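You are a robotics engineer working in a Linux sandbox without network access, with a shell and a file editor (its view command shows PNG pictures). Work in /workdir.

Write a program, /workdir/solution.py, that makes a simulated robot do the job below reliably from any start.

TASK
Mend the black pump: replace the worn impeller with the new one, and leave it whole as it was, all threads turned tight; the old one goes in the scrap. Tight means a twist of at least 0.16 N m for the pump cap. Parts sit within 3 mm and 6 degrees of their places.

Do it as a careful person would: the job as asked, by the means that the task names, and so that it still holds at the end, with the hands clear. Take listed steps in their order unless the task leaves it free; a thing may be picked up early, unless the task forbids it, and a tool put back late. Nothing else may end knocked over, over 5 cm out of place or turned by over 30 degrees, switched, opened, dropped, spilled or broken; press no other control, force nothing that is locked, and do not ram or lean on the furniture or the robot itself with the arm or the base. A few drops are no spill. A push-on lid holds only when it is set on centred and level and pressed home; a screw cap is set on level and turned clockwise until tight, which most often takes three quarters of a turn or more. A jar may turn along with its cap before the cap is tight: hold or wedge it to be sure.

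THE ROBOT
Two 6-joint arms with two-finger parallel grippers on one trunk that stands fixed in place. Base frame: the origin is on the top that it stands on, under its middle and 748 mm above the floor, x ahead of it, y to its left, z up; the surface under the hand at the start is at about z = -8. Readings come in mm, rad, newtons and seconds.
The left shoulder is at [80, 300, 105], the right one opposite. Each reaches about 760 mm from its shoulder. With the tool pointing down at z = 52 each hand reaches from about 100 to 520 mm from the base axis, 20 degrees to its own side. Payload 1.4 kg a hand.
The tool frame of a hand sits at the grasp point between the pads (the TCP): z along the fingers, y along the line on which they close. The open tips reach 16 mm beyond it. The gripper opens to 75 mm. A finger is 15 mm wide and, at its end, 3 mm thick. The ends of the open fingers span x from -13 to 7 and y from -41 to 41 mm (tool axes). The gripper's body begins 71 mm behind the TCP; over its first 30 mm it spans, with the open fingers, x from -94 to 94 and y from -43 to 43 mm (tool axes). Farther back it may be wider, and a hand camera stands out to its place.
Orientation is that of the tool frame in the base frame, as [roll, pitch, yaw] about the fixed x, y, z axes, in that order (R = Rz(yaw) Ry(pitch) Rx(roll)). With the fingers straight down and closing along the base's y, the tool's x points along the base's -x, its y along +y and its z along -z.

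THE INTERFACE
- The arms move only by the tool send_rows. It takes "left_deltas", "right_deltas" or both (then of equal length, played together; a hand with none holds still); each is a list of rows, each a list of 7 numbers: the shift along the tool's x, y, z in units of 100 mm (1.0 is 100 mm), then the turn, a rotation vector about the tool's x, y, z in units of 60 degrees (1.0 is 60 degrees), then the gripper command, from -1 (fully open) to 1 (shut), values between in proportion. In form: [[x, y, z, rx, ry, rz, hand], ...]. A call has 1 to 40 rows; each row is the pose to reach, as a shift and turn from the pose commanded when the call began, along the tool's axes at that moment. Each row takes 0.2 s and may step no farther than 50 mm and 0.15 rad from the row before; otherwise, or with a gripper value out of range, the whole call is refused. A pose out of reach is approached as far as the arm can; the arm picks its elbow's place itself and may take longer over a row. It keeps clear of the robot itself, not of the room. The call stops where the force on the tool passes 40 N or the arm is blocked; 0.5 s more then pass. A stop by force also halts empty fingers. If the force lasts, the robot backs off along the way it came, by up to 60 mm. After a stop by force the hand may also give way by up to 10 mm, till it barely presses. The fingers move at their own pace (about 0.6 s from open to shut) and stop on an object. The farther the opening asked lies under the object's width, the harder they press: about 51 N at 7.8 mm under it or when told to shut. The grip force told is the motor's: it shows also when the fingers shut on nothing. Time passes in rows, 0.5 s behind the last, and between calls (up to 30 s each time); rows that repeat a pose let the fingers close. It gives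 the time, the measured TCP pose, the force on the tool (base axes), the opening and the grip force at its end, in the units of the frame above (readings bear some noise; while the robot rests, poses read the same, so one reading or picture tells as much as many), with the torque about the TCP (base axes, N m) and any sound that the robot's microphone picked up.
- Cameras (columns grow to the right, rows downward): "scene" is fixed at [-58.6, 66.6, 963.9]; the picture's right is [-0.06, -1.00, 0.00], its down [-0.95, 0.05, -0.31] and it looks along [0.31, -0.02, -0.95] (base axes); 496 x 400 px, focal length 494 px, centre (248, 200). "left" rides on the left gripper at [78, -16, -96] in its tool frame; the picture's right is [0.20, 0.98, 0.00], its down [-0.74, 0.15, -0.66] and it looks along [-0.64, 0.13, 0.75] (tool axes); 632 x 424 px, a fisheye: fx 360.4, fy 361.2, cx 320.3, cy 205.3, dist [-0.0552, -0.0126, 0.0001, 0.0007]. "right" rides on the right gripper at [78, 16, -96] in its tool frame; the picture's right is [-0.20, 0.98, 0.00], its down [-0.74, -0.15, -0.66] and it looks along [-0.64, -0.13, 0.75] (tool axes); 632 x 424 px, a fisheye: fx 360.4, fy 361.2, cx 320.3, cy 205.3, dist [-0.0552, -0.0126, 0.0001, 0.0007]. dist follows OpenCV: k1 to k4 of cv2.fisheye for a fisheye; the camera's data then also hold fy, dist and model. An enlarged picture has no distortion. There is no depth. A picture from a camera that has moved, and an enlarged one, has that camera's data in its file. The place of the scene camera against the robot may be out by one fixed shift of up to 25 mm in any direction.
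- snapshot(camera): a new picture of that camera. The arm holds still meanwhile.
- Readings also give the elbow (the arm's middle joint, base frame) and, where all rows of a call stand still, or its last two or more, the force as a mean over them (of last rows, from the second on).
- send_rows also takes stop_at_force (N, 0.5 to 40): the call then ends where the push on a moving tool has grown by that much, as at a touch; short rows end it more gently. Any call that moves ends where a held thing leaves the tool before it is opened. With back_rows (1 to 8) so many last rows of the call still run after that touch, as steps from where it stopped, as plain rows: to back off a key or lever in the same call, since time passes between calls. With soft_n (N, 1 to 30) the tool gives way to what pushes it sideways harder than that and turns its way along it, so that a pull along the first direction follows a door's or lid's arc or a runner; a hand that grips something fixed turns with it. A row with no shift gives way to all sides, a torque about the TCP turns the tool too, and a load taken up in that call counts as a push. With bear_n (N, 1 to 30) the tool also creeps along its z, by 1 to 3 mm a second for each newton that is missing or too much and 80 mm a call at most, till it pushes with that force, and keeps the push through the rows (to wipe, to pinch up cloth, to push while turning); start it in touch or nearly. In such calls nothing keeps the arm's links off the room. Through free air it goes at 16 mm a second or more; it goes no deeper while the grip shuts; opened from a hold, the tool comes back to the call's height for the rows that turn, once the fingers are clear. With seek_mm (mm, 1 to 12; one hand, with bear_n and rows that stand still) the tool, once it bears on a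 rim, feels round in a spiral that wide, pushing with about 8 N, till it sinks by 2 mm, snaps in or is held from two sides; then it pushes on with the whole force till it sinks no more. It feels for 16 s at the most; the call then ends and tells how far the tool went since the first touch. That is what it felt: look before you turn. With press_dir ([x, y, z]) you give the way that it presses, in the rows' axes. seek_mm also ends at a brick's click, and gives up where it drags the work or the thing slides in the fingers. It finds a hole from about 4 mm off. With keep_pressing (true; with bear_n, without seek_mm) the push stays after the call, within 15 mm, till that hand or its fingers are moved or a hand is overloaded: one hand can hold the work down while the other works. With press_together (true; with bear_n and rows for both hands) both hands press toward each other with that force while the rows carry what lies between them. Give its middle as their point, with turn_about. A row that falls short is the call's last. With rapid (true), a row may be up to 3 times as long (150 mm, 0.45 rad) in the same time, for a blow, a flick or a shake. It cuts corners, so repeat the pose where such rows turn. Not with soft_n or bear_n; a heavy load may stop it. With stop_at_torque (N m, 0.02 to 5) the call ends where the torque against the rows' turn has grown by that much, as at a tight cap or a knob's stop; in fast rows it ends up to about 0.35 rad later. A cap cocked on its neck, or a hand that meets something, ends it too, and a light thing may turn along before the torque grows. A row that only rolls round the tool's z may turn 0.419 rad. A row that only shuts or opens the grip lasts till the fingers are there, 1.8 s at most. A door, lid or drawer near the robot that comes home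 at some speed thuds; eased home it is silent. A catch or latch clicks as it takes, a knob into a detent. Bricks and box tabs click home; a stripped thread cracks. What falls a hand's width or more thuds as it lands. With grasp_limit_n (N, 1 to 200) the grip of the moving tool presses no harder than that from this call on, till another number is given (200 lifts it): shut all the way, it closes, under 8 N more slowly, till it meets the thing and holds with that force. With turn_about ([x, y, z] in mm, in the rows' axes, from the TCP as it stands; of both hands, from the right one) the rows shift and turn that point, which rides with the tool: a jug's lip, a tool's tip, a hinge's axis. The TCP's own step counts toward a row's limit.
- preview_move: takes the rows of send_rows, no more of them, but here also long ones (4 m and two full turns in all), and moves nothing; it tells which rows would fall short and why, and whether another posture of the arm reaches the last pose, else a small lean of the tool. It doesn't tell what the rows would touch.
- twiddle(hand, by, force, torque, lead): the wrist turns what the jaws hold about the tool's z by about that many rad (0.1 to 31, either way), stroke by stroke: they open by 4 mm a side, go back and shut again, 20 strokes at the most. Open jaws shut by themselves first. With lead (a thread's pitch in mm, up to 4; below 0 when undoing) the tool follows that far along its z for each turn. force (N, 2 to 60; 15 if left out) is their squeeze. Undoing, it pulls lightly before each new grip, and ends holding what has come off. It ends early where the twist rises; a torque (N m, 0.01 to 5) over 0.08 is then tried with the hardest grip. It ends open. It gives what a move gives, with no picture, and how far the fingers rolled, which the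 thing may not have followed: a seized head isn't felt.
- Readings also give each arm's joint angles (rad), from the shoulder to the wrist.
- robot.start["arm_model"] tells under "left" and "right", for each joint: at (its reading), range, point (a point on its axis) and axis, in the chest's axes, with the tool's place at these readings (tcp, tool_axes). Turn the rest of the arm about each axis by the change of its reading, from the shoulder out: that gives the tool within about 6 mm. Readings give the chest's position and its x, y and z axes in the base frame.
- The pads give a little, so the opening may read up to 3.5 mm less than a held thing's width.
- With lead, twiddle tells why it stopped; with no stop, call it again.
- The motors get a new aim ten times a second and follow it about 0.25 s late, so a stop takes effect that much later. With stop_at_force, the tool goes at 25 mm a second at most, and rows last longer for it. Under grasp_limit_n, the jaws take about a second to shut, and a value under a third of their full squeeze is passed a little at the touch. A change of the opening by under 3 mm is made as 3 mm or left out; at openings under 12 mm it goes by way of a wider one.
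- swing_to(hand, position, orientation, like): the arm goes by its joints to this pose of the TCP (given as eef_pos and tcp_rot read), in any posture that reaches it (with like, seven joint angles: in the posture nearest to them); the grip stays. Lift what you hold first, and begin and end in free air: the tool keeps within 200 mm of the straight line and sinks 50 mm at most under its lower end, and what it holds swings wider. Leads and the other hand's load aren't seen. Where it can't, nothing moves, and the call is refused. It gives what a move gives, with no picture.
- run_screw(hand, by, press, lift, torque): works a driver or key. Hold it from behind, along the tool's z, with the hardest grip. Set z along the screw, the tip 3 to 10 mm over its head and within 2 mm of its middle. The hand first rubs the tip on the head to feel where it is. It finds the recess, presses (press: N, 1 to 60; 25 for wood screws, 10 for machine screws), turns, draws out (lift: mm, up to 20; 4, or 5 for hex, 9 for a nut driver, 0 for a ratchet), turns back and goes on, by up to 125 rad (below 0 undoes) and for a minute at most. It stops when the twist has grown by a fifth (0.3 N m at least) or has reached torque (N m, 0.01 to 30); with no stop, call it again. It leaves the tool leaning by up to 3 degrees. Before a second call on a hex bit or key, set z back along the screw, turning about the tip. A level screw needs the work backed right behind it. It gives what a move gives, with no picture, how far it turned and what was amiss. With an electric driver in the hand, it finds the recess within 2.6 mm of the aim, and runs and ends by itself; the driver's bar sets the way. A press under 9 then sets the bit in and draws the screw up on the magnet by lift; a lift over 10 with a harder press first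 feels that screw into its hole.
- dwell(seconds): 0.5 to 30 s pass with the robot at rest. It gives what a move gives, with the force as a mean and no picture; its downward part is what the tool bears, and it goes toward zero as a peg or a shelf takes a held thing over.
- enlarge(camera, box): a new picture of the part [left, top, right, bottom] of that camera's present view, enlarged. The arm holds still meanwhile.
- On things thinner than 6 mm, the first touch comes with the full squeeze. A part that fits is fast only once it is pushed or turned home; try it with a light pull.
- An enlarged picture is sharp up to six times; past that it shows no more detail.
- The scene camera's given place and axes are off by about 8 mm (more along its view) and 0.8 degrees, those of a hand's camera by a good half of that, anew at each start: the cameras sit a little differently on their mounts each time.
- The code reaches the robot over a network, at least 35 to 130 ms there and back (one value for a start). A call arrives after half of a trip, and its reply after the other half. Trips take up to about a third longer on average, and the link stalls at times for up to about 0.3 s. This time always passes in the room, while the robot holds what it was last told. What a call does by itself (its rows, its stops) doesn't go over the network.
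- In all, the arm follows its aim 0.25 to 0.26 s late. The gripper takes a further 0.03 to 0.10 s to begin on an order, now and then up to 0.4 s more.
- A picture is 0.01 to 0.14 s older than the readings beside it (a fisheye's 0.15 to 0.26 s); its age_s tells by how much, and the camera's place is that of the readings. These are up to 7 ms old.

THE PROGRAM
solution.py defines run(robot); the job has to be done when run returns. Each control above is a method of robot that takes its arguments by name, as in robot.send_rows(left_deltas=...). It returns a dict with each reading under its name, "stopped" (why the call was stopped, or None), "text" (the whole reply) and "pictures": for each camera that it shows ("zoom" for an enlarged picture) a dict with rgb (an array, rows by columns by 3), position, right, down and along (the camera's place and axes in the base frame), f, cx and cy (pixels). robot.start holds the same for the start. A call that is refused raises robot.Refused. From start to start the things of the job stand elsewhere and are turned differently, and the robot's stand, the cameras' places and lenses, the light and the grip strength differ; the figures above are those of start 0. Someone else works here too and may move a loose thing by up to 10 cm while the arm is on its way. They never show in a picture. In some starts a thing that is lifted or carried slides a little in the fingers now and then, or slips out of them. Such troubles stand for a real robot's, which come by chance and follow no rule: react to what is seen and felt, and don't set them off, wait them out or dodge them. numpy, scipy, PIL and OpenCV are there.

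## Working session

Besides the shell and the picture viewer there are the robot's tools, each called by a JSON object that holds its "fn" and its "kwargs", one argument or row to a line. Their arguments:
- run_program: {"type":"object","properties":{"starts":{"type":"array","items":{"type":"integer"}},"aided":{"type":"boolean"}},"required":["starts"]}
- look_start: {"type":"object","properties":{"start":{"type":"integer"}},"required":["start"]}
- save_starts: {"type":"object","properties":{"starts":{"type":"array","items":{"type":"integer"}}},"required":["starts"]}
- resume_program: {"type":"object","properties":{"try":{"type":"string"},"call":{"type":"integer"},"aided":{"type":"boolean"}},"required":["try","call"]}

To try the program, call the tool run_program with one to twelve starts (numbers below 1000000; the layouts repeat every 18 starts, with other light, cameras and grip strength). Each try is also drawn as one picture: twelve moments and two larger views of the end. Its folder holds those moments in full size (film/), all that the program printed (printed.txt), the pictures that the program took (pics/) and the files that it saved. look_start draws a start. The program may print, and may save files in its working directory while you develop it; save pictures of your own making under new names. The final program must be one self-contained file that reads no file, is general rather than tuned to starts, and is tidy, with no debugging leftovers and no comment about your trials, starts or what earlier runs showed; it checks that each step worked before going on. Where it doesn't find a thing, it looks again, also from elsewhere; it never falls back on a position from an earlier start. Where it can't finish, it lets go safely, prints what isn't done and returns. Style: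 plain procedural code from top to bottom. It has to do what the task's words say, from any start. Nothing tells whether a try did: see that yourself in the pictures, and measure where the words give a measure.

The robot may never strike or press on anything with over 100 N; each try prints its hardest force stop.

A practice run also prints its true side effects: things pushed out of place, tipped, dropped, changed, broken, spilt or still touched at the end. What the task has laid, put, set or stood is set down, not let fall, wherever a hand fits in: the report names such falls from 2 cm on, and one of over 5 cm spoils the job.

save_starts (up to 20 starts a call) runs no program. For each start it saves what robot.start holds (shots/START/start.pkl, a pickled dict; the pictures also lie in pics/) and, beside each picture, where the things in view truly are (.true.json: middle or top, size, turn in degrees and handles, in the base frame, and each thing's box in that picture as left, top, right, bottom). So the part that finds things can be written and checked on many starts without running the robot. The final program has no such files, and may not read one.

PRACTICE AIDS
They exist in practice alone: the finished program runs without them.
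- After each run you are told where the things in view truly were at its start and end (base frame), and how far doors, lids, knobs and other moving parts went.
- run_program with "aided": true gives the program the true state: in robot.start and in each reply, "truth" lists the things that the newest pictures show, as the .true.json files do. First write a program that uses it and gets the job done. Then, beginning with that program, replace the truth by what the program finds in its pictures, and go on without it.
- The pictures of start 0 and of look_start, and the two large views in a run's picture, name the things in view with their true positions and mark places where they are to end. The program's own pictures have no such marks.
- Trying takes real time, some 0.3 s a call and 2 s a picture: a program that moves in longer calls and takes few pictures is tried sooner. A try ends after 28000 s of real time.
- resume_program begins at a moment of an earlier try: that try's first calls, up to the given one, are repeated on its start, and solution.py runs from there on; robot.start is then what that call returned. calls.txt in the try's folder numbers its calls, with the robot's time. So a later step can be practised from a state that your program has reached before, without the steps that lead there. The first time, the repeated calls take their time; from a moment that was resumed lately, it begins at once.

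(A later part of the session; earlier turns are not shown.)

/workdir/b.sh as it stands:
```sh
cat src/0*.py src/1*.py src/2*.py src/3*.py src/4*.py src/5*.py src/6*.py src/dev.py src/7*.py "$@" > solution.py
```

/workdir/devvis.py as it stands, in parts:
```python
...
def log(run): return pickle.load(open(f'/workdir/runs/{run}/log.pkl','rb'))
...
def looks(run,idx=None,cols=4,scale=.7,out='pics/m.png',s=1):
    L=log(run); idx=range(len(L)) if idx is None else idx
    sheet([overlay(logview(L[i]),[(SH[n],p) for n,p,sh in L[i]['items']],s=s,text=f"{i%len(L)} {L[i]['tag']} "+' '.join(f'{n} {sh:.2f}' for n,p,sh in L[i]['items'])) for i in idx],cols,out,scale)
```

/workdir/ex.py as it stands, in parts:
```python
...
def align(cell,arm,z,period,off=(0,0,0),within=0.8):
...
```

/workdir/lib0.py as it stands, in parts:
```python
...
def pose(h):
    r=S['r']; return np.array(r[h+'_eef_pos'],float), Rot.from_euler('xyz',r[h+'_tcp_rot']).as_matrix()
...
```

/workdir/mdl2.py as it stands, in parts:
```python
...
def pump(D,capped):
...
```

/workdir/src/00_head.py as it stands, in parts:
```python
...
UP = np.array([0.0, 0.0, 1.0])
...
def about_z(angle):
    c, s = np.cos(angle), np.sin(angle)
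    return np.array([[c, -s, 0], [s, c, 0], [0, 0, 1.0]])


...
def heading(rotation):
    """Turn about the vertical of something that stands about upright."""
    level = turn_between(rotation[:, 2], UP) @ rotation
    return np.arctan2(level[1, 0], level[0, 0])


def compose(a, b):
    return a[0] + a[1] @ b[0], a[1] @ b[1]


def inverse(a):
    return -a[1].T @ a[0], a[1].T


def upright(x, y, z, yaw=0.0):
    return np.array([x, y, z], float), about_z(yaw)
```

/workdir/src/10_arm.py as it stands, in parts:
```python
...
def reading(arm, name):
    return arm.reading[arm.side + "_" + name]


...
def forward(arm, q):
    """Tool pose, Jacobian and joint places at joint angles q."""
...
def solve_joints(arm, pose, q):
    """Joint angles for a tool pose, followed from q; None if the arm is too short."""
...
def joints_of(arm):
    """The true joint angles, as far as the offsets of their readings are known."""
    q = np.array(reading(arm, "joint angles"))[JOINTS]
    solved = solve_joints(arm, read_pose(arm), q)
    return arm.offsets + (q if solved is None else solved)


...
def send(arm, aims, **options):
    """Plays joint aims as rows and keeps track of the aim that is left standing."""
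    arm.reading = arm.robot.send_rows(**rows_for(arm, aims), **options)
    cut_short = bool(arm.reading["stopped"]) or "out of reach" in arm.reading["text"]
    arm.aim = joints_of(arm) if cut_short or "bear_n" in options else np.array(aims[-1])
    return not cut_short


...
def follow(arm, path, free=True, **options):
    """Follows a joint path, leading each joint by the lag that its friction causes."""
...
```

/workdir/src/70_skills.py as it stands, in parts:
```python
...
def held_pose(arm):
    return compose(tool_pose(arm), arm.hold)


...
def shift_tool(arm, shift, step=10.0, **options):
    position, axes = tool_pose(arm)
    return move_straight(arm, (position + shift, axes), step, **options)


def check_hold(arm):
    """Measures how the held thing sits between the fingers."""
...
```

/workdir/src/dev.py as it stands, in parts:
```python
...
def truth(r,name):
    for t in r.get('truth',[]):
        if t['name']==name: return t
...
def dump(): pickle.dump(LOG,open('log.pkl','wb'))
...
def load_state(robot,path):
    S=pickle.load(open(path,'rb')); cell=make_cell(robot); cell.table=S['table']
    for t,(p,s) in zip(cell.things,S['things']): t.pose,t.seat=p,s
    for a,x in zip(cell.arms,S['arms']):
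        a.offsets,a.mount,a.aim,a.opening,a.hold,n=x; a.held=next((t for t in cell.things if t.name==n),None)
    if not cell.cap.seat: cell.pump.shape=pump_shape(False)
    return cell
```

```bash
cd /workdir && cat src/45_fingers.py src/50_parts.py src/55_routes.py src/60_hand.py
```

```text
# ---------------------------------------------------------------- the hand in its own camera

FINGER_BOX = [170, 90, 480, 298]
# Along a finger, in the tool frame: z, x of the side nearest the camera, x of the far side, thickness.
FINGER_STATIONS = [(16.0, 5.7, -5.3, 2.6), (-0.4, 6.0, -19.7, 5.5), (-11.3, 6.0, -25.8, 7.5),
                   (-45.0, 6.1, -44.6, 21.5), (-75.0, 8.0, -50.0, 34.0)]


def finger_corners(gap, sign):
    return np.array([[(near, sign * gap / 2, z), (near, sign * (gap / 2 + thick), z),
                      (far, sign * (gap / 2 + thick), z), (far, sign * gap / 2, z)]
                     for z, near, far, thick in FINGER_STATIONS])


def finger_shape(gap):
    """The outline of the open fingers as the hand's camera sees it."""
    shape, toward = new_shape(), np.array([1.0, 0, 0])
    for sign in (1, -1):
        corners = finger_corners(gap, sign)
        lines = [(corners[0, 0], corners[0, 1]), (corners[0, 0], corners[0, 3])]
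        lines += [(a[k], b[k]) for a, b in zip(corners[:3], corners[1:4]) for k in (1, 3)]
        for a, b in lines:
            add_edges(shape, spaced(a, b, 0, 3 + int(np.linalg.norm(b - a) / 2.5)), unit(b - a), toward, toward)
    return shape


def block_fingers(view, tool, gap):
    """Marks the pixels that the fingers cover."""
    for sign in (1, -1):
        corners = finger_corners(gap, sign) @ tool[1].T + tool[0]
        for a, b in zip(corners[:-1], corners[1:]):
            hull = cv2.convexHull(np.round(project(view, np.vstack([a, (a + b) / 2, b]))).astype(np.int32))
            cv2.fillConvexPoly(view.blocked, hull, 255)
            cv2.polylines(view.blocked, [hull], True, 255, 1 + 2 * round(view.focal[0] / 170))


def locate_fingers(sights, tool):
    """Where the fingers are according to the uncorrected camera, and how well they show."""
    shifts = grid_of(*[steps(14, 1.4)] * 3) @ tool[1].T
    scores = 0
    for view, shape in sights:
        points, tangents, _ = seen_edges(view, shape, tool)
        scores = scores + edge_agreement(view, points[::2] + shifts[:, None], tangents[::2], 4).mean(1)
    slack = (3, 3, 3, 0.005, 0.005, 0.005)
    return max((fit(sights, (tool[0] + shifts[k], tool[1]), 1.6, slack=slack) for k in np.argsort(-scores)[:9:3]),
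               key=lambda found: found[1])


# ---------------------------------------------------------------- the things of the job
# Each has its origin in the middle of its underside. Heights in the pump are taken from the table.

IMPELLER_SEAT, STRAINER_SEAT, CAP_SEAT, RIM = 45.0, 71.0, 72.3, 82.0


def pump_shape(capped):
    """x points to the yellow block, y along the thin pipe."""
    shape = new_shape()
    add_box(shape, (-78, -51.8, 0), (78, 51.8, 3), spacing=3.9)
    add_box(shape, (-32, -27, 3), (34.5, 27, 31), weight=0.6)
    add_box(shape, (36.5, -34, 3), (64, 34, 37), rounding=3.8)
    add_cylinder(shape, 33.6, 38, 72)
    add_ring(shape, 33.6, 38, facing=-1, weight=0.5)
    add_cylinder(shape, 37.2, 71, 72)
    add_ring(shape, 37.2, 72)
    add_cylinder(shape, 10.9, -71, -32, axis=0, centre=(0, 0, 54.6))
    add_ring(shape, 10.9, -71, facing=-1, axis=0, centre=(0, 0, 54.6))
    add_cylinder(shape, 8.4, 32, 70.6, axis=1, centre=(-10.9, 0, 55))
    add_ring(shape, 8.4, 70.6, axis=1, centre=(-10.9, 0, 55))
    for x, y in grid_of((-68, 68), (-42, 42)):
        add_ring(shape, 4.1, 3.9, centre=(x, y, 0), weight=0.5)
    if capped:
        add_cylinder(shape, 37.2, CAP_SEAT, CAP_SEAT + 22.3)
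        add_ring(shape, 37.2, CAP_SEAT + 22.3)
    else:
        add_cylinder(shape, 33.3, 72, 81, bore=30.7)
        add_ring(shape, 33.3, 81.7)
        add_ring(shape, 30.7, 80.9, hole=True)
    return shape


def cap_shape():
    """The grip bar lies along x."""
    shape = new_shape()
    add_cylinder(shape, 37.2, 0, 22.3)
    add_ring(shape, 37.2, 0, facing=-1)
    add_ring(shape, 37.2, 22.3)
    add_ring(shape, 35.6, 24.6, weight=0.3)
    add_box(shape, (-26.9, -6.4, 22.5), (26.9, 6.4, 42.3), rounding=2.1, spacing=2.1)
    return shape


def add_disc(shape, radius, thickness):
    add_ring(shape, radius, 0, facing=-1, spacing=2)
    add_ring(shape, radius, thickness, spacing=2)
    shape.solids.append(("tube", 2, np.zeros(3), 0.3, thickness - 0.3, radius - 0.3, 0))


def strainer_shape():
    shape = new_shape()
    add_disc(shape, 30.5, 2.5)
    add_cylinder(shape, 6.5, 2.5, 19)
    add_ring(shape, 6.5, 19, spacing=1.5)
    for outer in (27.0, 21.5, 16.0):
        add_ring(shape, outer, 2.5, weight=0.3, hole=True)
        add_ring(shape, outer - 2.7, 2.5, weight=0.3)
    return shape


def impeller_shape():
    """A vane, and a flat of the hexagonal hole, face along x."""
    shape = new_shape()
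    add_disc(shape, 24, 2)
    add_cylinder(shape, 7.8, 2, 22.6)
    add_ring(shape, 7.8, 22.6, spacing=1.5)
    for k in range(6):
        add_box(shape, (6.5, -0.9, 2), (22.8, 0.9, 10.3), yaw=k * np.pi / 3, spacing=2.3, weight=0.6)
    return shape


def tray_shape():
    shape = new_shape()
    for half_x, half_y, level in ((65, 50, 25), (61, 46, 25), (57, 42, 3)):
        for sign in (1, -1):
            add_line(shape, (10 - half_x, sign * half_y, level), (half_x - 10, sign * half_y, level), UP, UP)
            add_line(shape, (sign * half_x, 10 - half_y, level), (sign * half_x, half_y - 10, level), UP, UP)
    shape.solids.append(("box", np.eye(3), np.array([-60.0, -45, 0]), np.array([60.0, 45, 2])))
    return shape


def leaflet_shape():
    """A ruled sheet that leans back toward +y."""
    shape, frame = new_shape(), turn([-0.47, 0, 0])
    front, foot = -frame[:, 1], np.array([0, -96.5, 0])
    for x in (-210, -68, 68, 210):
        add_line(shape, foot + frame @ (x, 0, 0), foot + frame @ (x, 0, 297 if abs(x) > 200 else 254), front, front, 8)
    for z in (0, 130, 254, 297):
        add_line(shape, foot + frame @ (-210, 0, z), foot + frame @ (210, 0, z), front, front, 8)
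    shape.solids.append(("box", frame, foot @ frame + (-210, 0.5, 0), foot @ frame + (210, 60, 297)))
    shape.solids.append(("box", np.eye(3), np.array([-210.0, -60, 0]), np.array([210.0, 96, 60])))
    return shape


def make_thing(name, shape, radius, period=0.0, grip=0.0, width=0.0, opening=0.0):
    """period is the turn after which it looks the same; grip is the height of the TCP when a hand holds it."""
    return SimpleNamespace(name=name, shape=shape, radius=radius, period=period, grip=grip, width=width,
                           opening=opening, pose=None, seat=None)


def make_cell(robot):
    cell = SimpleNamespace(
        robot=robot, arms=[make_arm(robot, side) for side in ("left", "right")], table=-4.0,
        pump=make_thing("pump", pump_shape(capped=True), 85, 2 * np.pi),
        tray=make_thing("scrap tray", tray_shape(), 75, np.pi),
        leaflet=make_thing("leaflet", leaflet_shape(), 0, 2 * np.pi),
        cap=make_thing("cap", cap_shape(), 37, np.pi, 44, 12.8, 34),
        strainer=make_thing("strainer", strainer_shape(), 31, 0.0, 24.5, 13, 26),
        worn=make_thing("worn impeller", impeller_shape(), 24, np.pi / 3, 30, 15.6, 25),
        new=make_thing("new impeller", impeller_shape(), 24, np.pi / 3, 30, 15.6, 28))
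    cell.things = [cell.pump, cell.tray, cell.leaflet, cell.cap, cell.strainer, cell.worn, cell.new]
    return cell


# ---------------------------------------------------------------- keeping clear

SAFE_GAP = 24.0
HAND_BODY = np.vstack([grid_of(np.linspace(-94, 100, 8), (-43, -15, 15, 43), (-71, -115)),
                       grid_of((-90, -44, 10), (-45, 0, 45), (-160, -220))])


def distance_to(thing, points):
    local, distances = (points - thing.pose[0]) @ thing.pose[1], []
    for kind, *solid in thing.shape.solids:
        if kind == "box":
            frame, low, high = solid
            beyond = np.maximum(low - local @ frame, local @ frame - high)
        else:
            axis, centre, low, high, radius, _ = solid
            along, across = (local - centre)[:, axis], np.linalg.norm(np.delete(local - centre, axis, 1), axis=1)
            beyond = np.c_[np.maximum(low - along, along - high), across - radius]
        distances.append(np.linalg.norm(np.maximum(beyond, 0), axis=1))
    return np.min(distances, axis=0)


def hand_points(arm):
    """Points on the hand and on what it holds, in the tool frame."""
    points = [HAND_BODY] + [finger_corners(arm.opening, sign).reshape(-1, 3) for sign in (1, -1)]
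    if arm.held:
        points.append(arm.held.shape.edges[::12, :3] @ arm.hold[1].T + arm.hold[0])
    return np.vstack(points)


def clearance(cell, arm, poses, ignore=()):
    """The smallest gap between the hand and the things around it, over some tool poses."""
    local = hand_points(arm)
    points = np.vstack([local @ axes.T + position for position, axes in poses])
    things = [t for t in cell.things if t.pose and t is not arm.held and all(t is not other for other in ignore)]
    return min([distance_to(thing, points).min() for thing in things] + [np.inf])


def hand_pose(arm, position, roll=0.0, lean=0.0):
    """Fingers down, rolled from the arm's own direction, then leaning away from its base."""
    return np.array(position, float), about_z(bearing(arm, position)) @ turn([0, -lean, 0]) @ about_z(roll) @ POINTING_DOWN


def lean_to_reach(arm, pose):
    """Joint angles for a pose, leaning the hand outward as little as is needed; None if no lean helps."""
    axis = about_z(bearing(arm, pose[0])) @ [0, -1, 0]
    postures = (posture_for(arm, (pose[0], turn(axis * lean) @ pose[1])) for lean in np.arange(0, 0.9, 0.06))
    return next((q for q in postures if q is not None), None)


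def passes_own_body(arm, q):
    return "every row is in reach" in arm.robot.preview_move(**rows_for(arm, [q]))["text"]


def joint_path(stops):
    return [q for a, b in zip(stops, stops[1:])
            for q in np.linspace(a, b, int(np.max(np.abs(b - a) / [0.08, 0.08, 0.09, 0.1, 0.1, 0.12])) + 2)[1:]]


def route_stop(arm, q, height, radius):
    """The posture q, raised to a height and drawn in to a radius."""
    position, axes = forward(arm, q)[0]
    offset = position[:2] - arm.base
    if position[2] >= height and np.linalg.norm(offset) <= radius:
        return q
    moved = np.r_[arm.base + unit(offset) * min(radius, np.linalg.norm(offset)), max(position[2], height)]
    return lean_to_reach(arm, (moved, axes))


def travel(cell, arm, pose):
    """Takes the hand to a pose by the lowest route that keeps clear of everything known."""
    start, goal = joints_of(arm), lean_to_reach(arm, pose)
    if goal is None:
        raise Trouble(f"the {arm.side} arm cannot reach far enough")
    wanted = min(SAFE_GAP, clearance(cell, arm, [forward(arm, q)[0] for q in (start, goal)])) - 3
    routes = []
    for radius, height in grid_of((1000, 300, 220), cell.table + np.array([70, 100, 135, 165, 195])):
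        stops = [route_stop(arm, q, height, r) for q, r in ((start, 1000), (start, radius), (goal, radius), (goal, 1000))]
        if any(q is None for q in stops):
            continue
        near = np.linalg.norm(forward(arm, start)[0][0] - forward(arm, goal)[0][0]) < 70 and not routes
        path = joint_path([start, goal] if near else [start, *stops, goal])
        routes.append((min(wanted, clearance(cell, arm, [forward(arm, q)[0] for q in path])), path))
        if routes[-1][0] >= wanted:
            break
    gap, path = max(routes, key=lambda route: route[0], default=(0, None))
    if path is None or gap < min(wanted, 8):
        raise Trouble(f"no clear way for the {arm.side} arm")
    return follow(arm, path)


def park(cell, arm):
    outward = about_z(0.9 if arm.side == "left" else -0.9) @ [200, 0, 0]
    travel(cell, arm, hand_pose(arm, np.r_[arm.base, 165] + outward))


# ---------------------------------------------------------------- looking with a hand

PUMP_BOX, PART_BOX = [130, 0, 510, 255], [200, 0, 460, 230]


def take_picture(robot, camera, box=None):
    reply = robot.enlarge(camera=camera, box=box) if box else robot.snapshot(camera=camera)
    return make_view(next(iter(reply["pictures"].values())))


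def calibrate_camera(arm):
    """Finds how the hand's camera really sits, from the outline of the fingers."""
    sights = []
    for opening in (75, 40):
        gap = set_opening(arm, opening)
        sights.append((take_picture(arm.robot, arm.side, FINGER_BOX), finger_shape(gap)))
    fingers, share = locate_fingers(sights, read_pose(arm))
    arm.mount = compose(inverse(fingers), read_pose(arm))
    return share


def look(arm, box=None):
    view, tool = take_picture(arm.robot, arm.side, box), tool_pose(arm)
    view.pose = compose(compose(tool, arm.mount), compose(inverse(read_pose(arm)), view.pose))
    block_fingers(view, tool, reading(arm, "finger_gap"))
    return view


def calibrate_joints(arm, sightings):
    """Finds the joint offsets with which several sightings of a fixed, upright thing agree.

    A sighting is the read joint angles and the thing's pose in the tool frame.
    """
    def misfit(x):
        seen = [compose(forward(arm, q + x[4:])[0], pose) for q, pose in sightings]
        errors = [np.r_[p + RIM * axes[:, 2] - x[:3], 90 * turn_vector(axes @ about_z(-x[3]))] for p, axes in seen]
        return np.concatenate([*errors, x[4:] * [60, 50, 35, 14, 14, 10]])

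    first = compose(forward(arm, sightings[0][0])[0], sightings[0][1])
    guess = np.r_[first[0] + RIM * UP, heading(first[1]), np.zeros(6)]
    x = least_squares(misfit, guess, loss="soft_l1", x_scale=[1] * 3 + [0.01] * 7).x
    arm.aim, arm.offsets = arm.aim + x[4:] - arm.offsets, x[4:]
    return upright(x[0], x[1], x[2] - RIM, x[3])
```

```bash
cd /workdir && cat src/70_skills.py src/dev.py e14.py ex.py e16.py e17.py; cat devvis.py; ls runs
```

```text
# ---------------------------------------------------------------- taking and setting down

PAD = np.array([-1.5, 0.0, 10.0])


class Lost(Exception):
    """A thing is not where it was taken to be."""


def grip_pose(thing, yaw, lean=0.0, above=0.0):
    """The tool pose that holds a thing where it is, or is some way above it."""
    position, axis = thing.pose[0], thing.pose[1][:, 2]
    axes = turn_between(UP, axis) @ about_z(yaw) @ turn([0, -lean, 0]) @ POINTING_DOWN
    return position + axis * (thing.grip - PAD[2] + above) - axes @ PAD, axes


def easiest(cell, arm, options, ignore=()):
    """Of (cost, tool pose, ...) options, the cheapest that the arm reaches with room around it; else None."""
    ranked = []
    for option in options:
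        q = posture_for(arm, option[1])
        if q is not None and np.all(q == keep_within_limits(arm, q, 0.1)):
            gap = clearance(cell, arm, [option[1]], ignore)
            if gap > 3:
                ranked.append((option[0] + 0.3 * abs(q[5]) + 0.1 * max(0, SAFE_GAP - gap), q, option))
    ranked.sort(key=lambda entry: entry[0])
    return next((option for _, q, option in ranked[:25] if passes_own_body(arm, q)), None)


def choose_grip(cell, arm, thing, leans=(0.0,)):
    direction = bearing(arm, thing.pose[0])
    if thing is cell.cap:
        yaws = heading(thing.pose[1]) + np.array([0, np.pi])
    else:
        yaws = direction + steps(1.75, 0.25)
    options = [(5 * lean, grip_pose(thing, yaw, lean), yaw, lean) for yaw in yaws for lean in leans]
    choice = easiest(cell, arm, options, ignore=[thing, cell.pump] if thing.seat else [thing])
    return choice and choice[2:]


def held_pose(arm):
    return compose(tool_pose(arm), arm.hold)


def in_the_way(arm):
    return [(arm.held.shape, held_pose(arm))] if arm.held else []


def sight_pump(cell, arm, spread=(10, 5)):
    """Measures the pump, and with it all that is seated in it."""
    view = look(arm, PUMP_BOX)
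    pose, share = locate(view, cell.pump.shape, cell.pump.pose, spread, steps(0.005 * spread[0], 0.05), others=in_the_way(arm))
    note(view, "capped" if cell.cap.seat else "pump", pose, share)
    if share < 0.35:
        raise Trouble("the pump does not show")
    cell.pump.pose = pose
    for thing in cell.things:
        if thing.seat:
            thing.pose = compose(pose, thing.seat)
    return view


def sight(cell, arm, thing, spread):
    """Measures a thing under the hand; tells whether it is there."""
    if thing.seat:
        sight_pump(cell, arm)
        return True
    view = look(arm, PART_BOX)
    turns = steps(thing.period / 2, 0.08) if spread[0] > 6 else steps(min(0.08, thing.period), 0.08)
    pose, share = locate(view, thing.shape, thing.pose, spread, turns, lean=0.03, others=[(cell.pump.shape, cell.pump.pose)])
    note(view, thing.name, pose, share)
    if share > 0.4:
        thing.pose = pose
    return share > 0.4


def relax(arm):
    """Takes the push or pull off the arm."""
    send(arm, [joints_of(arm)])


def shift_tool(arm, shift, step=10.0, **options):
    position, axes = tool_pose(arm)
    return move_straight(arm, (position + shift, axes), step, **options)


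def check_hold(arm):
    """Measures how the held thing sits between the fingers."""
    thing = arm.held
    if reading(arm, "finger_gap") < thing.width - 5:
        raise Lost(f"the {thing.name} has left the fingers")
    view = look(arm, PART_BOX)
    pose, share = locate(view, thing.shape, held_pose(arm), (5, 5), steps(min(0.15, thing.period), 0.075), lean=0.15)
    note(view, thing.name, pose, share)
    print(" hold", rel(held_pose(arm), pose), round(share, 2))
    if share > 0.4:
        arm.hold = compose(inverse(tool_pose(arm)), pose)


def take(cell, arm, thing, leans=(0.0,)):
    set_opening(arm, thing.opening)
    yaw, lean = choose_grip(cell, arm, thing, leans)
    travel(cell, arm, grip_pose(thing, yaw, lean, above=55))
    if not sight(cell, arm, thing, (25, 10)):
        raise Lost(f"the {thing.name} is not where it was")
    yaw, lean = choose_grip(cell, arm, thing, leans)
    travel(cell, arm, grip_pose(thing, yaw, lean, above=30))
    settle(arm, grip_pose(thing, yaw, lean, above=18), 1.5)
    if not sight(cell, arm, thing, (5, 4)):
        raise Lost(f"the {thing.name} is not where it was")
    settle(arm, grip_pose(thing, yaw, lean, above=12), 1.2)
    move_straight(arm, grip_pose(thing, yaw, lean), step=4)
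    print(" take", thing.name, settle(arm, grip_pose(thing, yaw, lean), 1.5, 4))
    relax(arm)
    arm.hold = compose(inverse(tool_pose(arm)), thing.pose)
    gap = set_opening(arm, 0)
    arm.hold = (arm.hold[0] * [1, 0, 1], arm.hold[1])

    arm.held = thing
    lift = RIM + 20 - thing.seat[0][2] if thing.seat else 25
    thing.seat = None
    shift_tool(arm, lift * UP, 5)
    check_hold(arm)


def set_down(cell, arm, spot, ignore=()):
    thing = arm.held
    options = [(0, compose(upright(*spot, yaw), inverse(arm.hold))) for yaw in steps(np.pi, 0.25)]
    pose = easiest(cell, arm, options, ignore)[1]
    travel(cell, arm, (pose[0] + 45 * UP, pose[1]))
    move_straight(arm, (pose[0] + 14 * UP, pose[1]))
    goal = tool_pose(arm)[0][2]
    for _ in range(6):
        goal -= 7
        move_straight(arm, (np.r_[pose[0][:2], goal], pose[1]), 3.5, free=False)
        print("  lag %.1f" % (tool_pose(arm)[0][2] - goal), reading(arm,"wrist_force")[2], end="")
        if tool_pose(arm)[0][2] - goal > 5:
            break
    relax(arm)
    thing.pose = held_pose(arm)
    print(" set", thing.name, thing.pose[0] - spot)
    set_opening(arm, thing.opening)
    arm.held = None
    shift_tool(arm, 40 * UP)


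def free_spot(cell, arm, thing):
    best = None
    for radius, direction in grid_of(np.arange(230, 380, 20), np.arange(-1.2, 1.2, 0.06)):
        spot = np.r_[arm.base, cell.table] + about_z(direction) @ [radius, 0, 0]
        gap = min(distance_to(t, spot[None])[0] for t in cell.things if t.pose and t is not thing)
        cost = max(0, 110 - gap) * 5 + np.linalg.norm(spot - cell.pump.pose[0]) + abs(radius - 290) + 3 * max(0, 190 - spot[0])
        if best is None or cost < best[0]:
            best = cost, spot
    return best[1]


# ---- development helpers
import pickle
np.set_printoptions(precision=1,suppress=True,linewidth=200)
LOG=[]
def truth(r,name):
    for t in r.get('truth',[]):
        if t['name']==name: return t
def show(arm,tag='',*names):
    r=arm.reading; p,R=tool_pose(arm); g=lambda n:reading(arm,n)
    s=f"{tag:8s} t={r['time_s']:.0f} p={p} z={R[:2,2]*57.3} yaw={np.degrees(heading(R@POINTING_DOWN)):.1f} F={g('wrist_force')} Tz={g('wrist_torque')[2]} gap={g('finger_gap')} {(r['stopped'] or '')[:90]}"
    for n in names:
        t=truth(r,n)
        if t: s+=f" | {n} {t['centre']} {t['yaw']} {t['tilt']}"
    if 'out of reach' in r['text']: s+=' OUT OF REACH'
    print(s)
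def shot(arm,box=None,tag='',camera=None):
    c=camera or arm.side
    r=arm.robot.enlarge(camera=c,box=box) if box else arm.robot.snapshot(camera=c)
    p=list(r['pictures'].values())[0]
    LOG.append(dict(tag=tag,pic=p,side=arm.side,camera=c,tool=tool_pose(arm),q=joints_of(arm),gap=reading(arm,'finger_gap'),truth=r.get('truth')))
    return p
def dump(): pickle.dump(LOG,open('log.pkl','wb'))
def swing(arm,q1,step=0.09):
    q=joints_of(arm); n=int(np.abs(q1-q).max()/step)+1
    return follow(arm,[q+(q1-q)*k/n for k in range(1,n+1)])
def hover(arm,pos,roll,lean=0):
    b=bearing(arm,pos)
    for l in np.arange(lean,1.2,0.02):
        pose=(np.array(pos,float),about_z(b)@turn([0,-l,0])@about_z(roll)@POINTING_DOWN)
        q=posture_for(arm,pose)
        if q is not None: return pose,q
_look=look; _make_view=make_view
def make_view(p):
    v=_make_view(p); v.entry=dict(tag='',pic=p,items=[]); LOG.append(v.entry); return v
def look(arm,box=None,tag=''):
    v=_look(arm,box)
    v.entry.update(tag=tag,side=arm.side,tool=tool_pose(arm),pose=v.pose,q=joints_of(arm),gap=reading(arm,'finger_gap'),truth=arm.reading.get('truth'),t=arm.reading['time_s'])
    return v
def note(view,name,pose,share): view.entry['items'].append((name,pose,share))
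def rel(a,b):
    p,R=compose(inverse(a),b); return f"{p} {np.degrees(turn_vector(R))}"
def go(a,pos,roll,lean=0):
    pose,q=hover(a,np.array(pos,float),roll,lean); swing(a,q); settle(a,pose,1.5,2)
def from_truth(cell,r):
    T={t['name']:t for t in r['truth']}
    cell.table=T['leaflet']['foot_top_z'][0]
    for th,n in ((cell.pump,'pump cap'),(cell.tray,'scrap'),(cell.leaflet,'leaflet'),(cell.new,'new impeller')):
        if n in T: th.pose=upright(*T[n]['centre'][:2],cell.table,np.radians(T[n]['yaw']))
    cell.pump.pose=(cell.pump.pose[0],cell.leaflet.pose[1])
def save_state(cell,name):
    S=dict(table=cell.table,things=[(t.pose,t.seat) for t in cell.things],arms=[(a.offsets,a.mount,a.aim,a.opening,a.hold,a.held and a.held.name) for a in cell.arms])
    pickle.dump(S,open(name+'.pkl','wb')); print('STATE',name,max(a.reading['time_s'] for a in cell.arms))
def load_state(robot,path):
    S=pickle.load(open(path,'rb')); cell=make_cell(robot); cell.table=S['table']
    for t,(p,s) in zip(cell.things,S['things']): t.pose,t.seat=p,s
    for a,x in zip(cell.arms,S['arms']):
        a.offsets,a.mount,a.aim,a.opening,a.hold,n=x; a.held=next((t for t in cell.things if t.name==n),None)
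    if not cell.cap.seat: cell.pump.shape=pump_shape(False)
    return cell
def unscrew(cell,arm):
    cap,pump=cell.cap,cell.pump; b=bearing(arm,pump.pose[0])
    set_opening(arm,cap.opening)
    for stroke in range(8):
        r0=wrap(heading(cap.pose[1])-b+0.35,np.pi)-0.35
        r1=min(r0+np.pi,1.7) if r0>-1.4 else r0+np.pi
        if r0>-1.4: r1=1.55
        travel(cell,arm,grip_pose(cap,b+r0,above=24)); settle(arm,grip_pose(cap,b+r0,above=24),2,3)
        v=sight_pump(cell,arm,(5,4))
        c,sh=locate(v,cap.shape,cap.pose,(1,4),steps(.3,.06),lean=.005); note(v,'cap',c,sh)
        s=compose(inverse(pump.pose),c); cap.seat=upright(0,0,s[0][2],heading(s[1])); cap.pose=compose(pump.pose,cap.seat)
        yaw=b+r0+wrap(heading(cap.pose[1])-b-r0,np.pi)
        settle(arm,grip_pose(cap,yaw),1.5,3); relax(arm); set_opening(arm,0)
        start=tool_pose(arm); hold=compose(inverse(start),cap.pose); hold=(hold[0]*[1,0,1],hold[1])
        path=[]; q=joints_of(arm); by=b+r1-yaw
        for a in np.linspace(0,by,int(by/.11)+2)[1:]:
            q=solve_joints(arm,compose(compose(cap.pose,upright(0,0,a*3/2/np.pi,a)),inverse(hold)),q); path.append(q)
        follow(arm,path,free=False)
        cap.seat=compose(cap.seat,upright(0,0,by*3/2/np.pi,by)); cap.pose=compose(pump.pose,cap.seat)
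        z0=tool_pose(arm)[0][2]; shift_tool(arm,11*UP,free=False); rise=tool_pose(arm)[0][2]-z0
        print('stroke',round(r0,2),round(by,2),round(s[0][2],1),round(sh,2),round(rise,1))
        if rise>3.5: break
        relax(arm); set_opening(arm,cap.opening); shift_tool(arm,25*UP)
    arm.held,arm.hold,cap.seat=cap,hold,None; pump.shape=pump_shape(False)
    shift_tool(arm,22*UP); check_hold(arm)
def run(robot):
    cell=make_cell(robot); from_truth(cell,robot.start)
    arm=min(cell.arms,key=lambda a:np.linalg.norm(a.base-cell.pump.pose[0][:2]))
    for a in cell.arms: park(cell,a)
    print('calib',calibrate_camera(arm))
    pump,cap=cell.pump,cell.cap; S=[]; cap.seat=upright(0,0,CAP_SEAT)
    for k,roll in enumerate((0,1.2,-1.2)):
        travel(cell,arm,hand_pose(arm,pump.pose[0]+[0,0,150],roll))
        v=look(arm,PUMP_BOX)
        p,sh=locate(v,pump.shape,pump.pose,(30,10) if k==0 else (12,6),steps(.4 if k==0 else .08,.08)); note(v,'capped',p,sh)
        if k==2:
            c,sh=locate(v,cap.shape,compose(p,cap.seat),(1,1),np.arange(0,np.pi,.06),lean=.005); cap.seat=upright(0,0,CAP_SEAT,heading(p[1].T@c[1]))
        S.append((joints_of(arm)-arm.offsets,compose(inverse(tool_pose(arm)),p)))
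        pump.pose=calibrate_joints(arm,S)
    cell.table=pump.pose[0][2]; cap.pose=compose(pump.pose,cap.seat)
    cell.strainer.seat=upright(0,0,STRAINER_SEAT); cell.worn.seat=upright(0,0,IMPELLER_SEAT)
    try:
        unscrew(cell,arm); set_down(cell,arm,free_spot(cell,arm,cap))
        take(cell,arm,cell.strainer); set_down(cell,arm,free_spot(cell,arm,cell.strainer))
        take(cell,arm,cell.worn); set_down(cell,arm,np.r_[cell.tray.pose[0][:2],cell.table+4],[cell.tray])
        take(cell,arm,cell.new)
        options=[(0,compose(compose(pump.pose,upright(0,0,RIM+12,k*np.pi/3)),inverse(arm.hold))) for k in range(6)]
        travel(cell,arm,easiest(cell,arm,options)[1]); save_state(cell,'a')
    finally: dump()
def st(arm,tag,name,goal):
    t=truth(arm.reading,name); F=reading(arm,'wrist_force')
    print(tag,rel(goal,held_pose(arm)),F,t and (t['centre'],t['yaw'],t['tilt']),(arm.reading['stopped'] or '')[:80],arm.reading.get('sound',''))
def align(cell,arm,z,period,off=(0,0,0),within=0.8):
    for i in range(4):
        sight_pump(cell,arm,(6,4))
        yaw=heading(cell.pump.pose[1].T@held_pose(arm)[1])
        if period: yaw=yaw-wrap(yaw,period)+off[2]
        goal=compose(cell.pump.pose,upright(off[0],off[1],z,yaw)); pose=compose(goal,inverse(arm.hold))
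        if np.linalg.norm(pose_error(arm,pose))<within*1.3: break
        settle(arm,pose,within)
    return goal
def run(robot):
    cell=load_state(robot,'/workdir/runs/019_start8/a.pkl'); arm=cell.arms[0]
    g=align(cell,arm,90,np.pi/3); check_hold(arm)
    for off in ((0,0,0),(0,0,-.03),(0,0,-.06),(0,0,0.03),(1.,0,-.02),(0,2,-.02),(-2.,0,-.02),(0,-2,-.02),(3,0,-.02)):
        g=align(cell,arm,66,np.pi/3,off); seat=compose(g,upright(0,0,-21)); s0=compose(seat,upright(0,0,0,-off[2])); s0=compose(s0,upright(-off[0],-off[1],0)) if 0 else (cell.pump.pose[0]+cell.pump.pose[1][:,2]*45,s0[1])
        a=compose(inverse(s0),held_pose(arm))
        move_straight(arm,compose(compose(seat,upright(0,0,1)),inverse(arm.hold)),1.5,free=False); t=truth(arm.reading,'new impeller')
        b=compose(inverse(s0),held_pose(arm))
        print(off,a[0][:2],round(np.degrees(heading(a[1])),1),'->',b[0],round(np.degrees(heading(b[1])),1),t['centre'],t['yaw'],reading(arm,'wrist_force'))
        shift_tool(arm,18*UP,4)
    check_hold(arm)
    dump()
def run(robot):
    cell=load_state(robot,'/workdir/runs/019_start8/a.pkl'); arm=cell.arms[0]
    g=align(cell,arm,90,np.pi/3); check_hold(arm)
    for off in ((1.5,0,0),(0,2.5,0),(-3.5,0,0),(0,0,.06),(0,0,-.1),(0,0,.18)):
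        g=align(cell,arm,66,np.pi/3,off); seat=compose(g,upright(0,0,-21))
        move_straight(arm,compose(compose(seat,upright(0,0,11)),inverse(arm.hold)),2,free=False)
        t0=arm.reading['time_s']; z0=truth(arm.reading,'new impeller')['centre'][2]-53
        send(arm,[arm.aim]*2,bear_n=8,seek_mm=6); t=truth(arm.reading,'new impeller')
        print(off,z0,t['centre'][2]-53,t['yaw'],reading(arm,'wrist_force'),round(arm.reading['time_s']-t0),arm.reading['stopped'],[l for l in arm.reading['text'].split('\n') if not l.startswith(('left_','right_','time','chest','left j'))])
        shift_tool(arm,32*UP,4)
    check_hold(arm)
    dump()
import pickle,glob,json,sys,time
from PIL import Image
def src(*names):
    for n in names: exec(compile(open(glob.glob(f'/workdir/src/{n}*.py')[0]).read(),glob.glob(f'/workdir/src/{n}*.py')[0],'exec'),globals())
src('00','10','20','30','40','45')
np.set_printoptions(precision=2,suppress=True,linewidth=200)
def overlay(view,items,s=1,gamma=0.7,text=''):
    im=((view.rgb/255.)**gamma*255).astype('u1')
    im[view.blocked>0]=(im[view.blocked>0]*0.7+np.array([0,0,60])).astype('u1')
    if s!=1: im=cv2.resize(im,None,fx=s,fy=s,interpolation=cv2.INTER_CUBIC)
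    for k,(shape,pose,*o) in enumerate(items):
        P,T,W=seen_edges(view,shape,pose,o[0] if o else ())
        a=project(view,P-T*0.45); b=project(view,P+T*0.45)
        for u,v in zip(a,b): cv2.line(im,tuple(np.round(((u+.5)*s-.5)*16).astype(int)),tuple(np.round(((v+.5)*s-.5)*16).astype(int)),[(0,255,0),(255,0,255),(255,255,0),(0,255,255)][k%4],1,cv2.LINE_AA,4)
    if text: cv2.putText(im,text,(3,14),0,0.5,(0,0,0),3); cv2.putText(im,text,(3,14),0,0.5,(255,255,0),1)
    return im
def sheet(ims,cols=3,out='pics/m.png',scale=1):
    if scale!=1: ims=[cv2.resize(i,None,fx=scale,fy=scale,interpolation=cv2.INTER_AREA) for i in ims]
    h=max(i.shape[0] for i in ims); w=max(i.shape[1] for i in ims)
    W=np.zeros((h*((len(ims)+cols-1)//cols),w*cols,3),'u1')
    for k,i in enumerate(ims): W[h*(k//cols):h*(k//cols)+i.shape[0],w*(k%cols):w*(k%cols)+i.shape[1]]=i
    Image.fromarray(W).save(out)
def load(path):
    p=json.load(open(path.replace('.png','.json'))); p={k:(np.array(v) if isinstance(v,list) else v) for k,v in p.items()}
    p['rgb']=np.array(Image.open(path).convert('RGB')); return p
def log(run): return pickle.load(open(f'/workdir/runs/{run}/log.pkl','rb'))
def tr(things,name):
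    for t in things or []:
        if t['name']==name: return t
def bundle(make,D,free,obs,rounds=(3,2,1.2,0.7,0.5,0.4,0.3),sig=3.0,verbose=True):
    """obs: list of dict(view,pose,args,slack,prior,others); refines D and the poses"""
    D=dict(D)
    for wmm in rounds:
        H=np.eye(len(free))/sig**2; g=np.zeros(len(free)); shares=[]
        cache={}
        for o in obs:
            key=o.get('args',())
            if key not in cache:
                base=make(D,*key); alts=[]
                for k in free:
                    for eps in (0.01,-0.01):
                        s=make({**D,k:D[k]+eps},*key)
                        if len(s.edges)==len(base.edges) and [len(r[0]) for r in s.rods]==[len(r[0]) for r in base.rods]: break
                    s.solids=[]; alts.append((s,eps))
                cache[key]=base,alts
            base,alts=cache[key]; v=o['view']
            o['pose'],sh=fit([(v,base)],o['pose'],reach=max(wmm*1.5,1),slack=o['slack'],prior=o.get('prior'),others=o.get('others',())); shares.append(sh); o['share']=sh
            pose=o['pose']; eye=(v.pose[0]-pose[0])@pose[1]
            P0,T,W=outline(base,eye); P=P0@pose[1].T+pose[0]; T=T@pose[1].T
            keep=(W>0)&in_sight(v,project(v,P))
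            for other,(origin,axes) in o.get('others',()): keep&=~hidden(other.solids,(P-origin)@axes,(v.pose[0]-origin)@axes)
            P,T,W=P[keep],T[keep],W[keep]
            if len(P)<12: continue
            px,n=pixels_and_normals(v,P,T); width=max(0.8,wmm*pixels_per_mm(v,pose[0]))
            off,st=edge_candidates(v,px,n,int(2.5*width+2))
            sl=np.stack([((project(v,P+0.1*e)-px)*n).sum(1)*10 for e in np.eye(3)],1)
            Jp=np.hstack([sl,np.cross(P-pose[0],sl)])
            Jd=np.stack([np.clip((((outline(s,eye)[0]-P0)[keep]@pose[1].T)*sl).sum(1)/eps,-20,20) for s,eps in alts],1)
            lk=st*np.exp(-0.5*(off/width)**2); tot=lk.sum(1); tg=(lk*off).sum(1)/(tot+1e-9); w=W*tot/(tot+0.15)/width**2/9
            pr=o.get('prior') or pose; K=1/np.array(o['slack'])**2
            A=Jp.T@(Jp*w[:,None])+np.diag(K); B=Jp.T@(Jd*w[:,None]); a=Jp.T@(w*tg)-K*np.r_[pose[0]-pr[0],turn_vector(pose[1]@pr[1].T)]
            H+=Jd.T@(Jd*w[:,None])-B.T@np.linalg.solve(A,B); g+=Jd.T@(w*tg)-B.T@np.linalg.solve(A,a)
        st=np.clip(1.4*np.linalg.solve(H,g),-2*wmm,2*wmm)
        for k,x in zip(free,st): D[k]+=x
        if verbose: print(wmm,'share %.3f'%np.mean(shares),'step %.2f'%np.abs(st).max())
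    sd=np.sqrt(np.diag(np.linalg.inv(H)))
    print(' '.join(f'{k}={D[k]:.2f}({s:.2f})' for k,s in zip(free,sd)))
    return D
def calib(L):
    """per side correction (tool frame): camera_true = tool * corr * tool^-1 * camera_given"""
    C={}
    for side in ('left','right'):
        F=[e for e in L if e['tag']=='fing' and e['side']==side and e['gap']>35 and e['pic']['rgb'].shape[0]==632][:2]
        if not F: continue
        tool=F[0]['tool']; S=[(make_view(e['pic']),finger_shape(e['gap'])) for e in F]
        p,sh=locate_fingers(S,tool); C[side]=compose(inverse(p),tool); C[side+'_share']=sh; C[side+'_S']=(S,p)
    return C
def handview(e,C):
    v=make_view(e['pic']); v.pose=compose(compose(e['tool'],C[e['side']]),compose(inverse(e['tool']),v.pose)); block_fingers(v,e['tool'],e['gap']); return v
def truths(st):
    T={}
    for f in glob.glob(f'/workdir/shots/{st}/pics/*.true.json'):
        for t in json.load(open(f))['things']: T[t['name']]=t
    return list(T.values())
src('50')
SH=dict(capped=pump_shape(True),pump=pump_shape(False),imp=impeller_shape(),cap=cap_shape(),strainer=strainer_shape(),tray=tray_shape(),leaflet=leaflet_shape())
SH.update({'new impeller':SH['imp'],'worn impeller':SH['imp'],'scrap tray':SH['tray']})
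def logview(e):
    v=make_view(e['pic'])
    if 'pose' in e: v.pose=e['pose']
    if e.get('side'): block_fingers(v,e['tool'],e['gap'])
    return v
def looks(run,idx=None,cols=4,scale=.7,out='pics/m.png',s=1):
    L=log(run); idx=range(len(L)) if idx is None else idx
    sheet([overlay(logview(L[i]),[(SH[n],p) for n,p,sh in L[i]['items']],s=s,text=f"{i%len(L)} {L[i]['tag']} "+' '.join(f'{n} {sh:.2f}' for n,p,sh in L[i]['items'])) for i in idx],cols,out,scale)
002_start1
003_start2
004_start0
005_start0
006_start0
007_start0
008_start0
009_start0
009_start1
009_start11
009_start13
010_start0
011_start0
011_start13
011_start2
011_start3
011_start6
011_start8
012_start0
013_start0
014_start8
014_start9
015_start8
015_start9
016_start0
017_start8
018_start8
019_start8
020_start8
021_start8
022_start8
023_start8
```

```bash
cd /workdir
cat > e18.py <<'E'
def follow_poses(arm,poses,**o):
    q=joints_of(arm); path=[]
    for p in poses:
        q=solve_joints(arm,p,q); path.append(q)
    return follow(arm,path,free=False,**o)
def run(robot):
    cell=load_state(robot,'/workdir/runs/019_start8/a.pkl'); arm=cell.arms[0]
    g=align(cell,arm,90,np.pi/3); check_hold(arm)
    for off in ((0,0,0),(1.5,0,0),(0,2.0,0),(-2,0,0),(0,-2,0),(0,0,.1),(1,1,-.1),(-2.5,-1.5,0.05),(0,0,0)):
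        g=align(cell,arm,62,np.pi/3,off); seat=compose(g,upright(0,0,-17)); s0=(cell.pump.pose[0]+cell.pump.pose[1][:,2]*45,seat[1]@about_z(-off[2]))
        inv=inverse(arm.hold); out=[]
        follow_poses(arm,[compose(compose(seat,upright(0,0,z)),inv) for z in np.arange(15,6.9,-2)])
        for n in range(9):
            b=compose(inverse(s0),held_pose(arm)); t=truth(arm.reading,'new impeller')
            out.append('%.1f,%.1f,%.1f,%.0f|%.1f'%(*b[0],np.degrees(heading(b[1])),t['centre'][2]-53))
            if b[0][2]<9.5: break
            r=0.8+0.35*n; ph=np.arange(1,17)*2*np.pi/8
            follow_poses(arm,[compose(compose(seat,upright(r*np.cos(a),r*np.sin(a),7,0.04*r*np.sin(a*1.5+n))),inv) for a in ph])
        print(off,len(out)-1,' '.join(out[:1]+out[-2:]),reading(arm,'wrist_force'))
        shift_tool(arm,18*UP,4)
    shift_tool(arm,25*UP,4)
    check_hold(arm)
    dump()
E
sh b.sh ex.py e18.py
```

```text
(no output)
```

{"fn": "resume_program", "kwargs": {
  "try": "019_start8",
  "call": 176,
  "aided": true
}}

```text
start 8: the program ran to its end; ended at 556 s after 204 calls; force stops 1, the hardest at 43 N; side effects: pump impeller is still touched; picture: runs/024_start8/film.png
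truly, at the start (base frame, mm): new impeller middle [242.0, -56.0, 8.0], turned 75.0 degrees; pump cap middle [281.0, 121.0, 89.0], turned -130.0 degrees; scrap tray top [441.0, 334.0, 0.0], turned -156.0 degrees; scrap middle [441.0, 334.0, 8.0], turned -156.0 degrees; leaflet middle [529.0, -59.0, 128.0], turned -120.0 degrees
truly, at the end (base frame, mm): new impeller middle [283.0, 119.0, 105.0], turned 110.0 degrees; coin strainer middle [284.0, 313.0, 6.0], turned -87.0 degrees; pump cap middle [301.0, 449.0, 17.0], turned 28.0 degrees; worn impeller middle [435.0, 333.0, 12.0], turned -88.0 degrees; scrap tray top [441.0, 334.0, 0.0], turned -156.0 degrees; scrap middle [441.0, 334.0, 8.0], turned -156.0 degrees; leaflet middle [529.0, -59.0, 128.0], turned -120.0 degrees
 hold [-0.  -0.9  0.8] [-0.7  0.2 -0.1] 0.55
(0, 0, 0) 3 0.5,0.8,11.6,-0|12.0 1.1,-1.3,11.4,2|12.0 -1.3,-2.3,8.4,3|9.0 [5.2, -2.6, 2.1]
(1.5, 0, 0) 4 -0.5,2.1,11.8,0|12.0 0.2,-1.7,11.6,3|12.0 -1.6,-1.3,8.6,1|9.0 [4.5, -2.5, 1.1]
(0, 2.0, 0) 2 -1.8,-0.2,12.5,-0|12.0 0.1,-3.0,10.5,-0|10.0 -0.5,-2.7,9.5,2|9.0 [2.6, -2.1, 0.9]
(-2, 0, 0) 2 0.1,-0.9,13.1,0|12.0 1.3,-2.4,13.0,-0|12.0 -1.5,-2.0,9.4,2|8.0 [2.8, -2.6, 2.0]
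(0, -2, 0) 7 0.3,1.5,13.1,-0|12.0 -0.4,-0.8,13.0,-5|12.0 -1.2,-4.1,9.4,-3|8.0 [4.2, -4.1, 0.8]
(0, 0, 0.1) 6 0.9,1.2,11.9,6|12.0 -0.5,0.3,11.5,3|12.0 -0.2,-2.3,8.2,1|8.0 [4.6, -3.0, 1.5]
(1, 1, -0.1) 5 -1.0,1.2,13.2,-6|12.0 -2.2,0.7,9.5,-5|8.0 -2.1,0.3,9.3,-8|7.0 [4.2, -2.8, 1.0]
(-2.5, -1.5, 0.05) 8 2.4,-0.5,13.8,3|12.0 -0.3,-3.2,10.0,1|8.0 -0.2,-3.2,9.0,7|7.0 [2.7, -3.2, 2.6]
(0, 0, 0) 4 -0.3,0.0,12.1,0|12.0 -0.3,-1.7,12.0,3|12.0 -1.1,-1.7,9.2,1|8.0 [4.6, -2.6, 2.1]
 hold [1.3 1.7 0. ] [ 0.2 -1.5 -1.5] 0.47
```

```bash
cd /workdir && grep -n -i -B3 -A3 "stop" runs/024_start8/calls.txt | cut -c1-220 | head -40; tail -3 runs/024_start8/calls.txt | cut -c1-200; cat > t.py <<'E'
from devvis import *
L=log('024_start8'); print(len(L))
idx=[i for i,e in enumerate(L) if e['items'] and e['items'][0][0]!='pump']; print(idx)
looks('024_start8',idx+[idx[0]+1,idx[0]+2],cols=2,scale=1)
E
python3 t.py
```

```text
378 553.4 s send_rows
379 555.5 s send_rows
380 555.5 s enlarge
39
[3, 38]
```

View /workdir/pics/m.png

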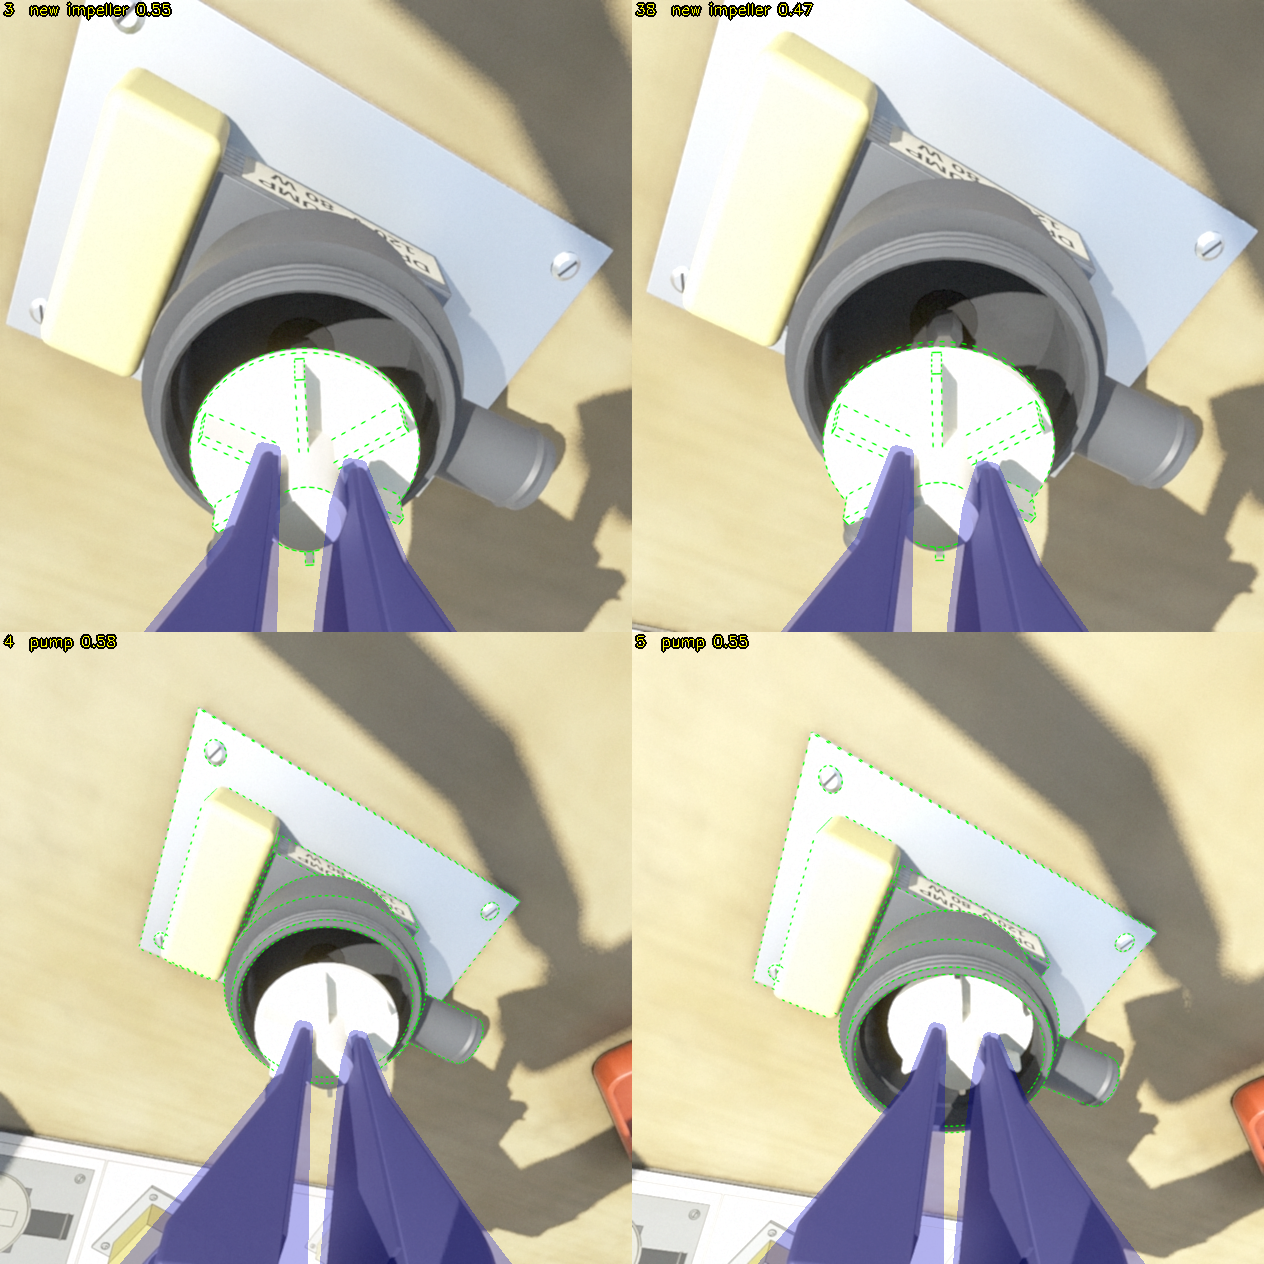

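```bash
cd /workdir && cat > e19.py <<'E'
def run(robot):
    cell=load_state(robot,'/workdir/runs/019_start8/a.pkl'); arm=cell.arms[0]
    shift_tool(arm,25*UP)
    rng=np.random.default_rng(0); q0=joints_of(arm); D=[]
    for k in range(40):
        aim=q0+rng.uniform(-1,1,6)*0.02
        send(arm,[aim]*3); q=joints_of(arm); J=forward(arm,q)[1]
        w=np.r_[reading(arm,'wrist_force'),1000*np.array(reading(arm,'wrist_torque'))]
        D.append(np.r_[aim-q,J.T@w/1000])
    D=np.array(D); np.set_printoptions(precision=3)
    for j in range(6):
        A=np.c_[D[:,j],np.ones(len(D))]; x=np.linalg.lstsq(A,D[:,6+j],rcond=None)[0]
        print(j,x,np.std(A@x-D[:,6+j]),np.std(D[:,6+j]),np.ptp(D[:,j]))
    print(arm.reading['text'])
E
sh b.sh ex.py e19.py
```

```text
(no output)
```

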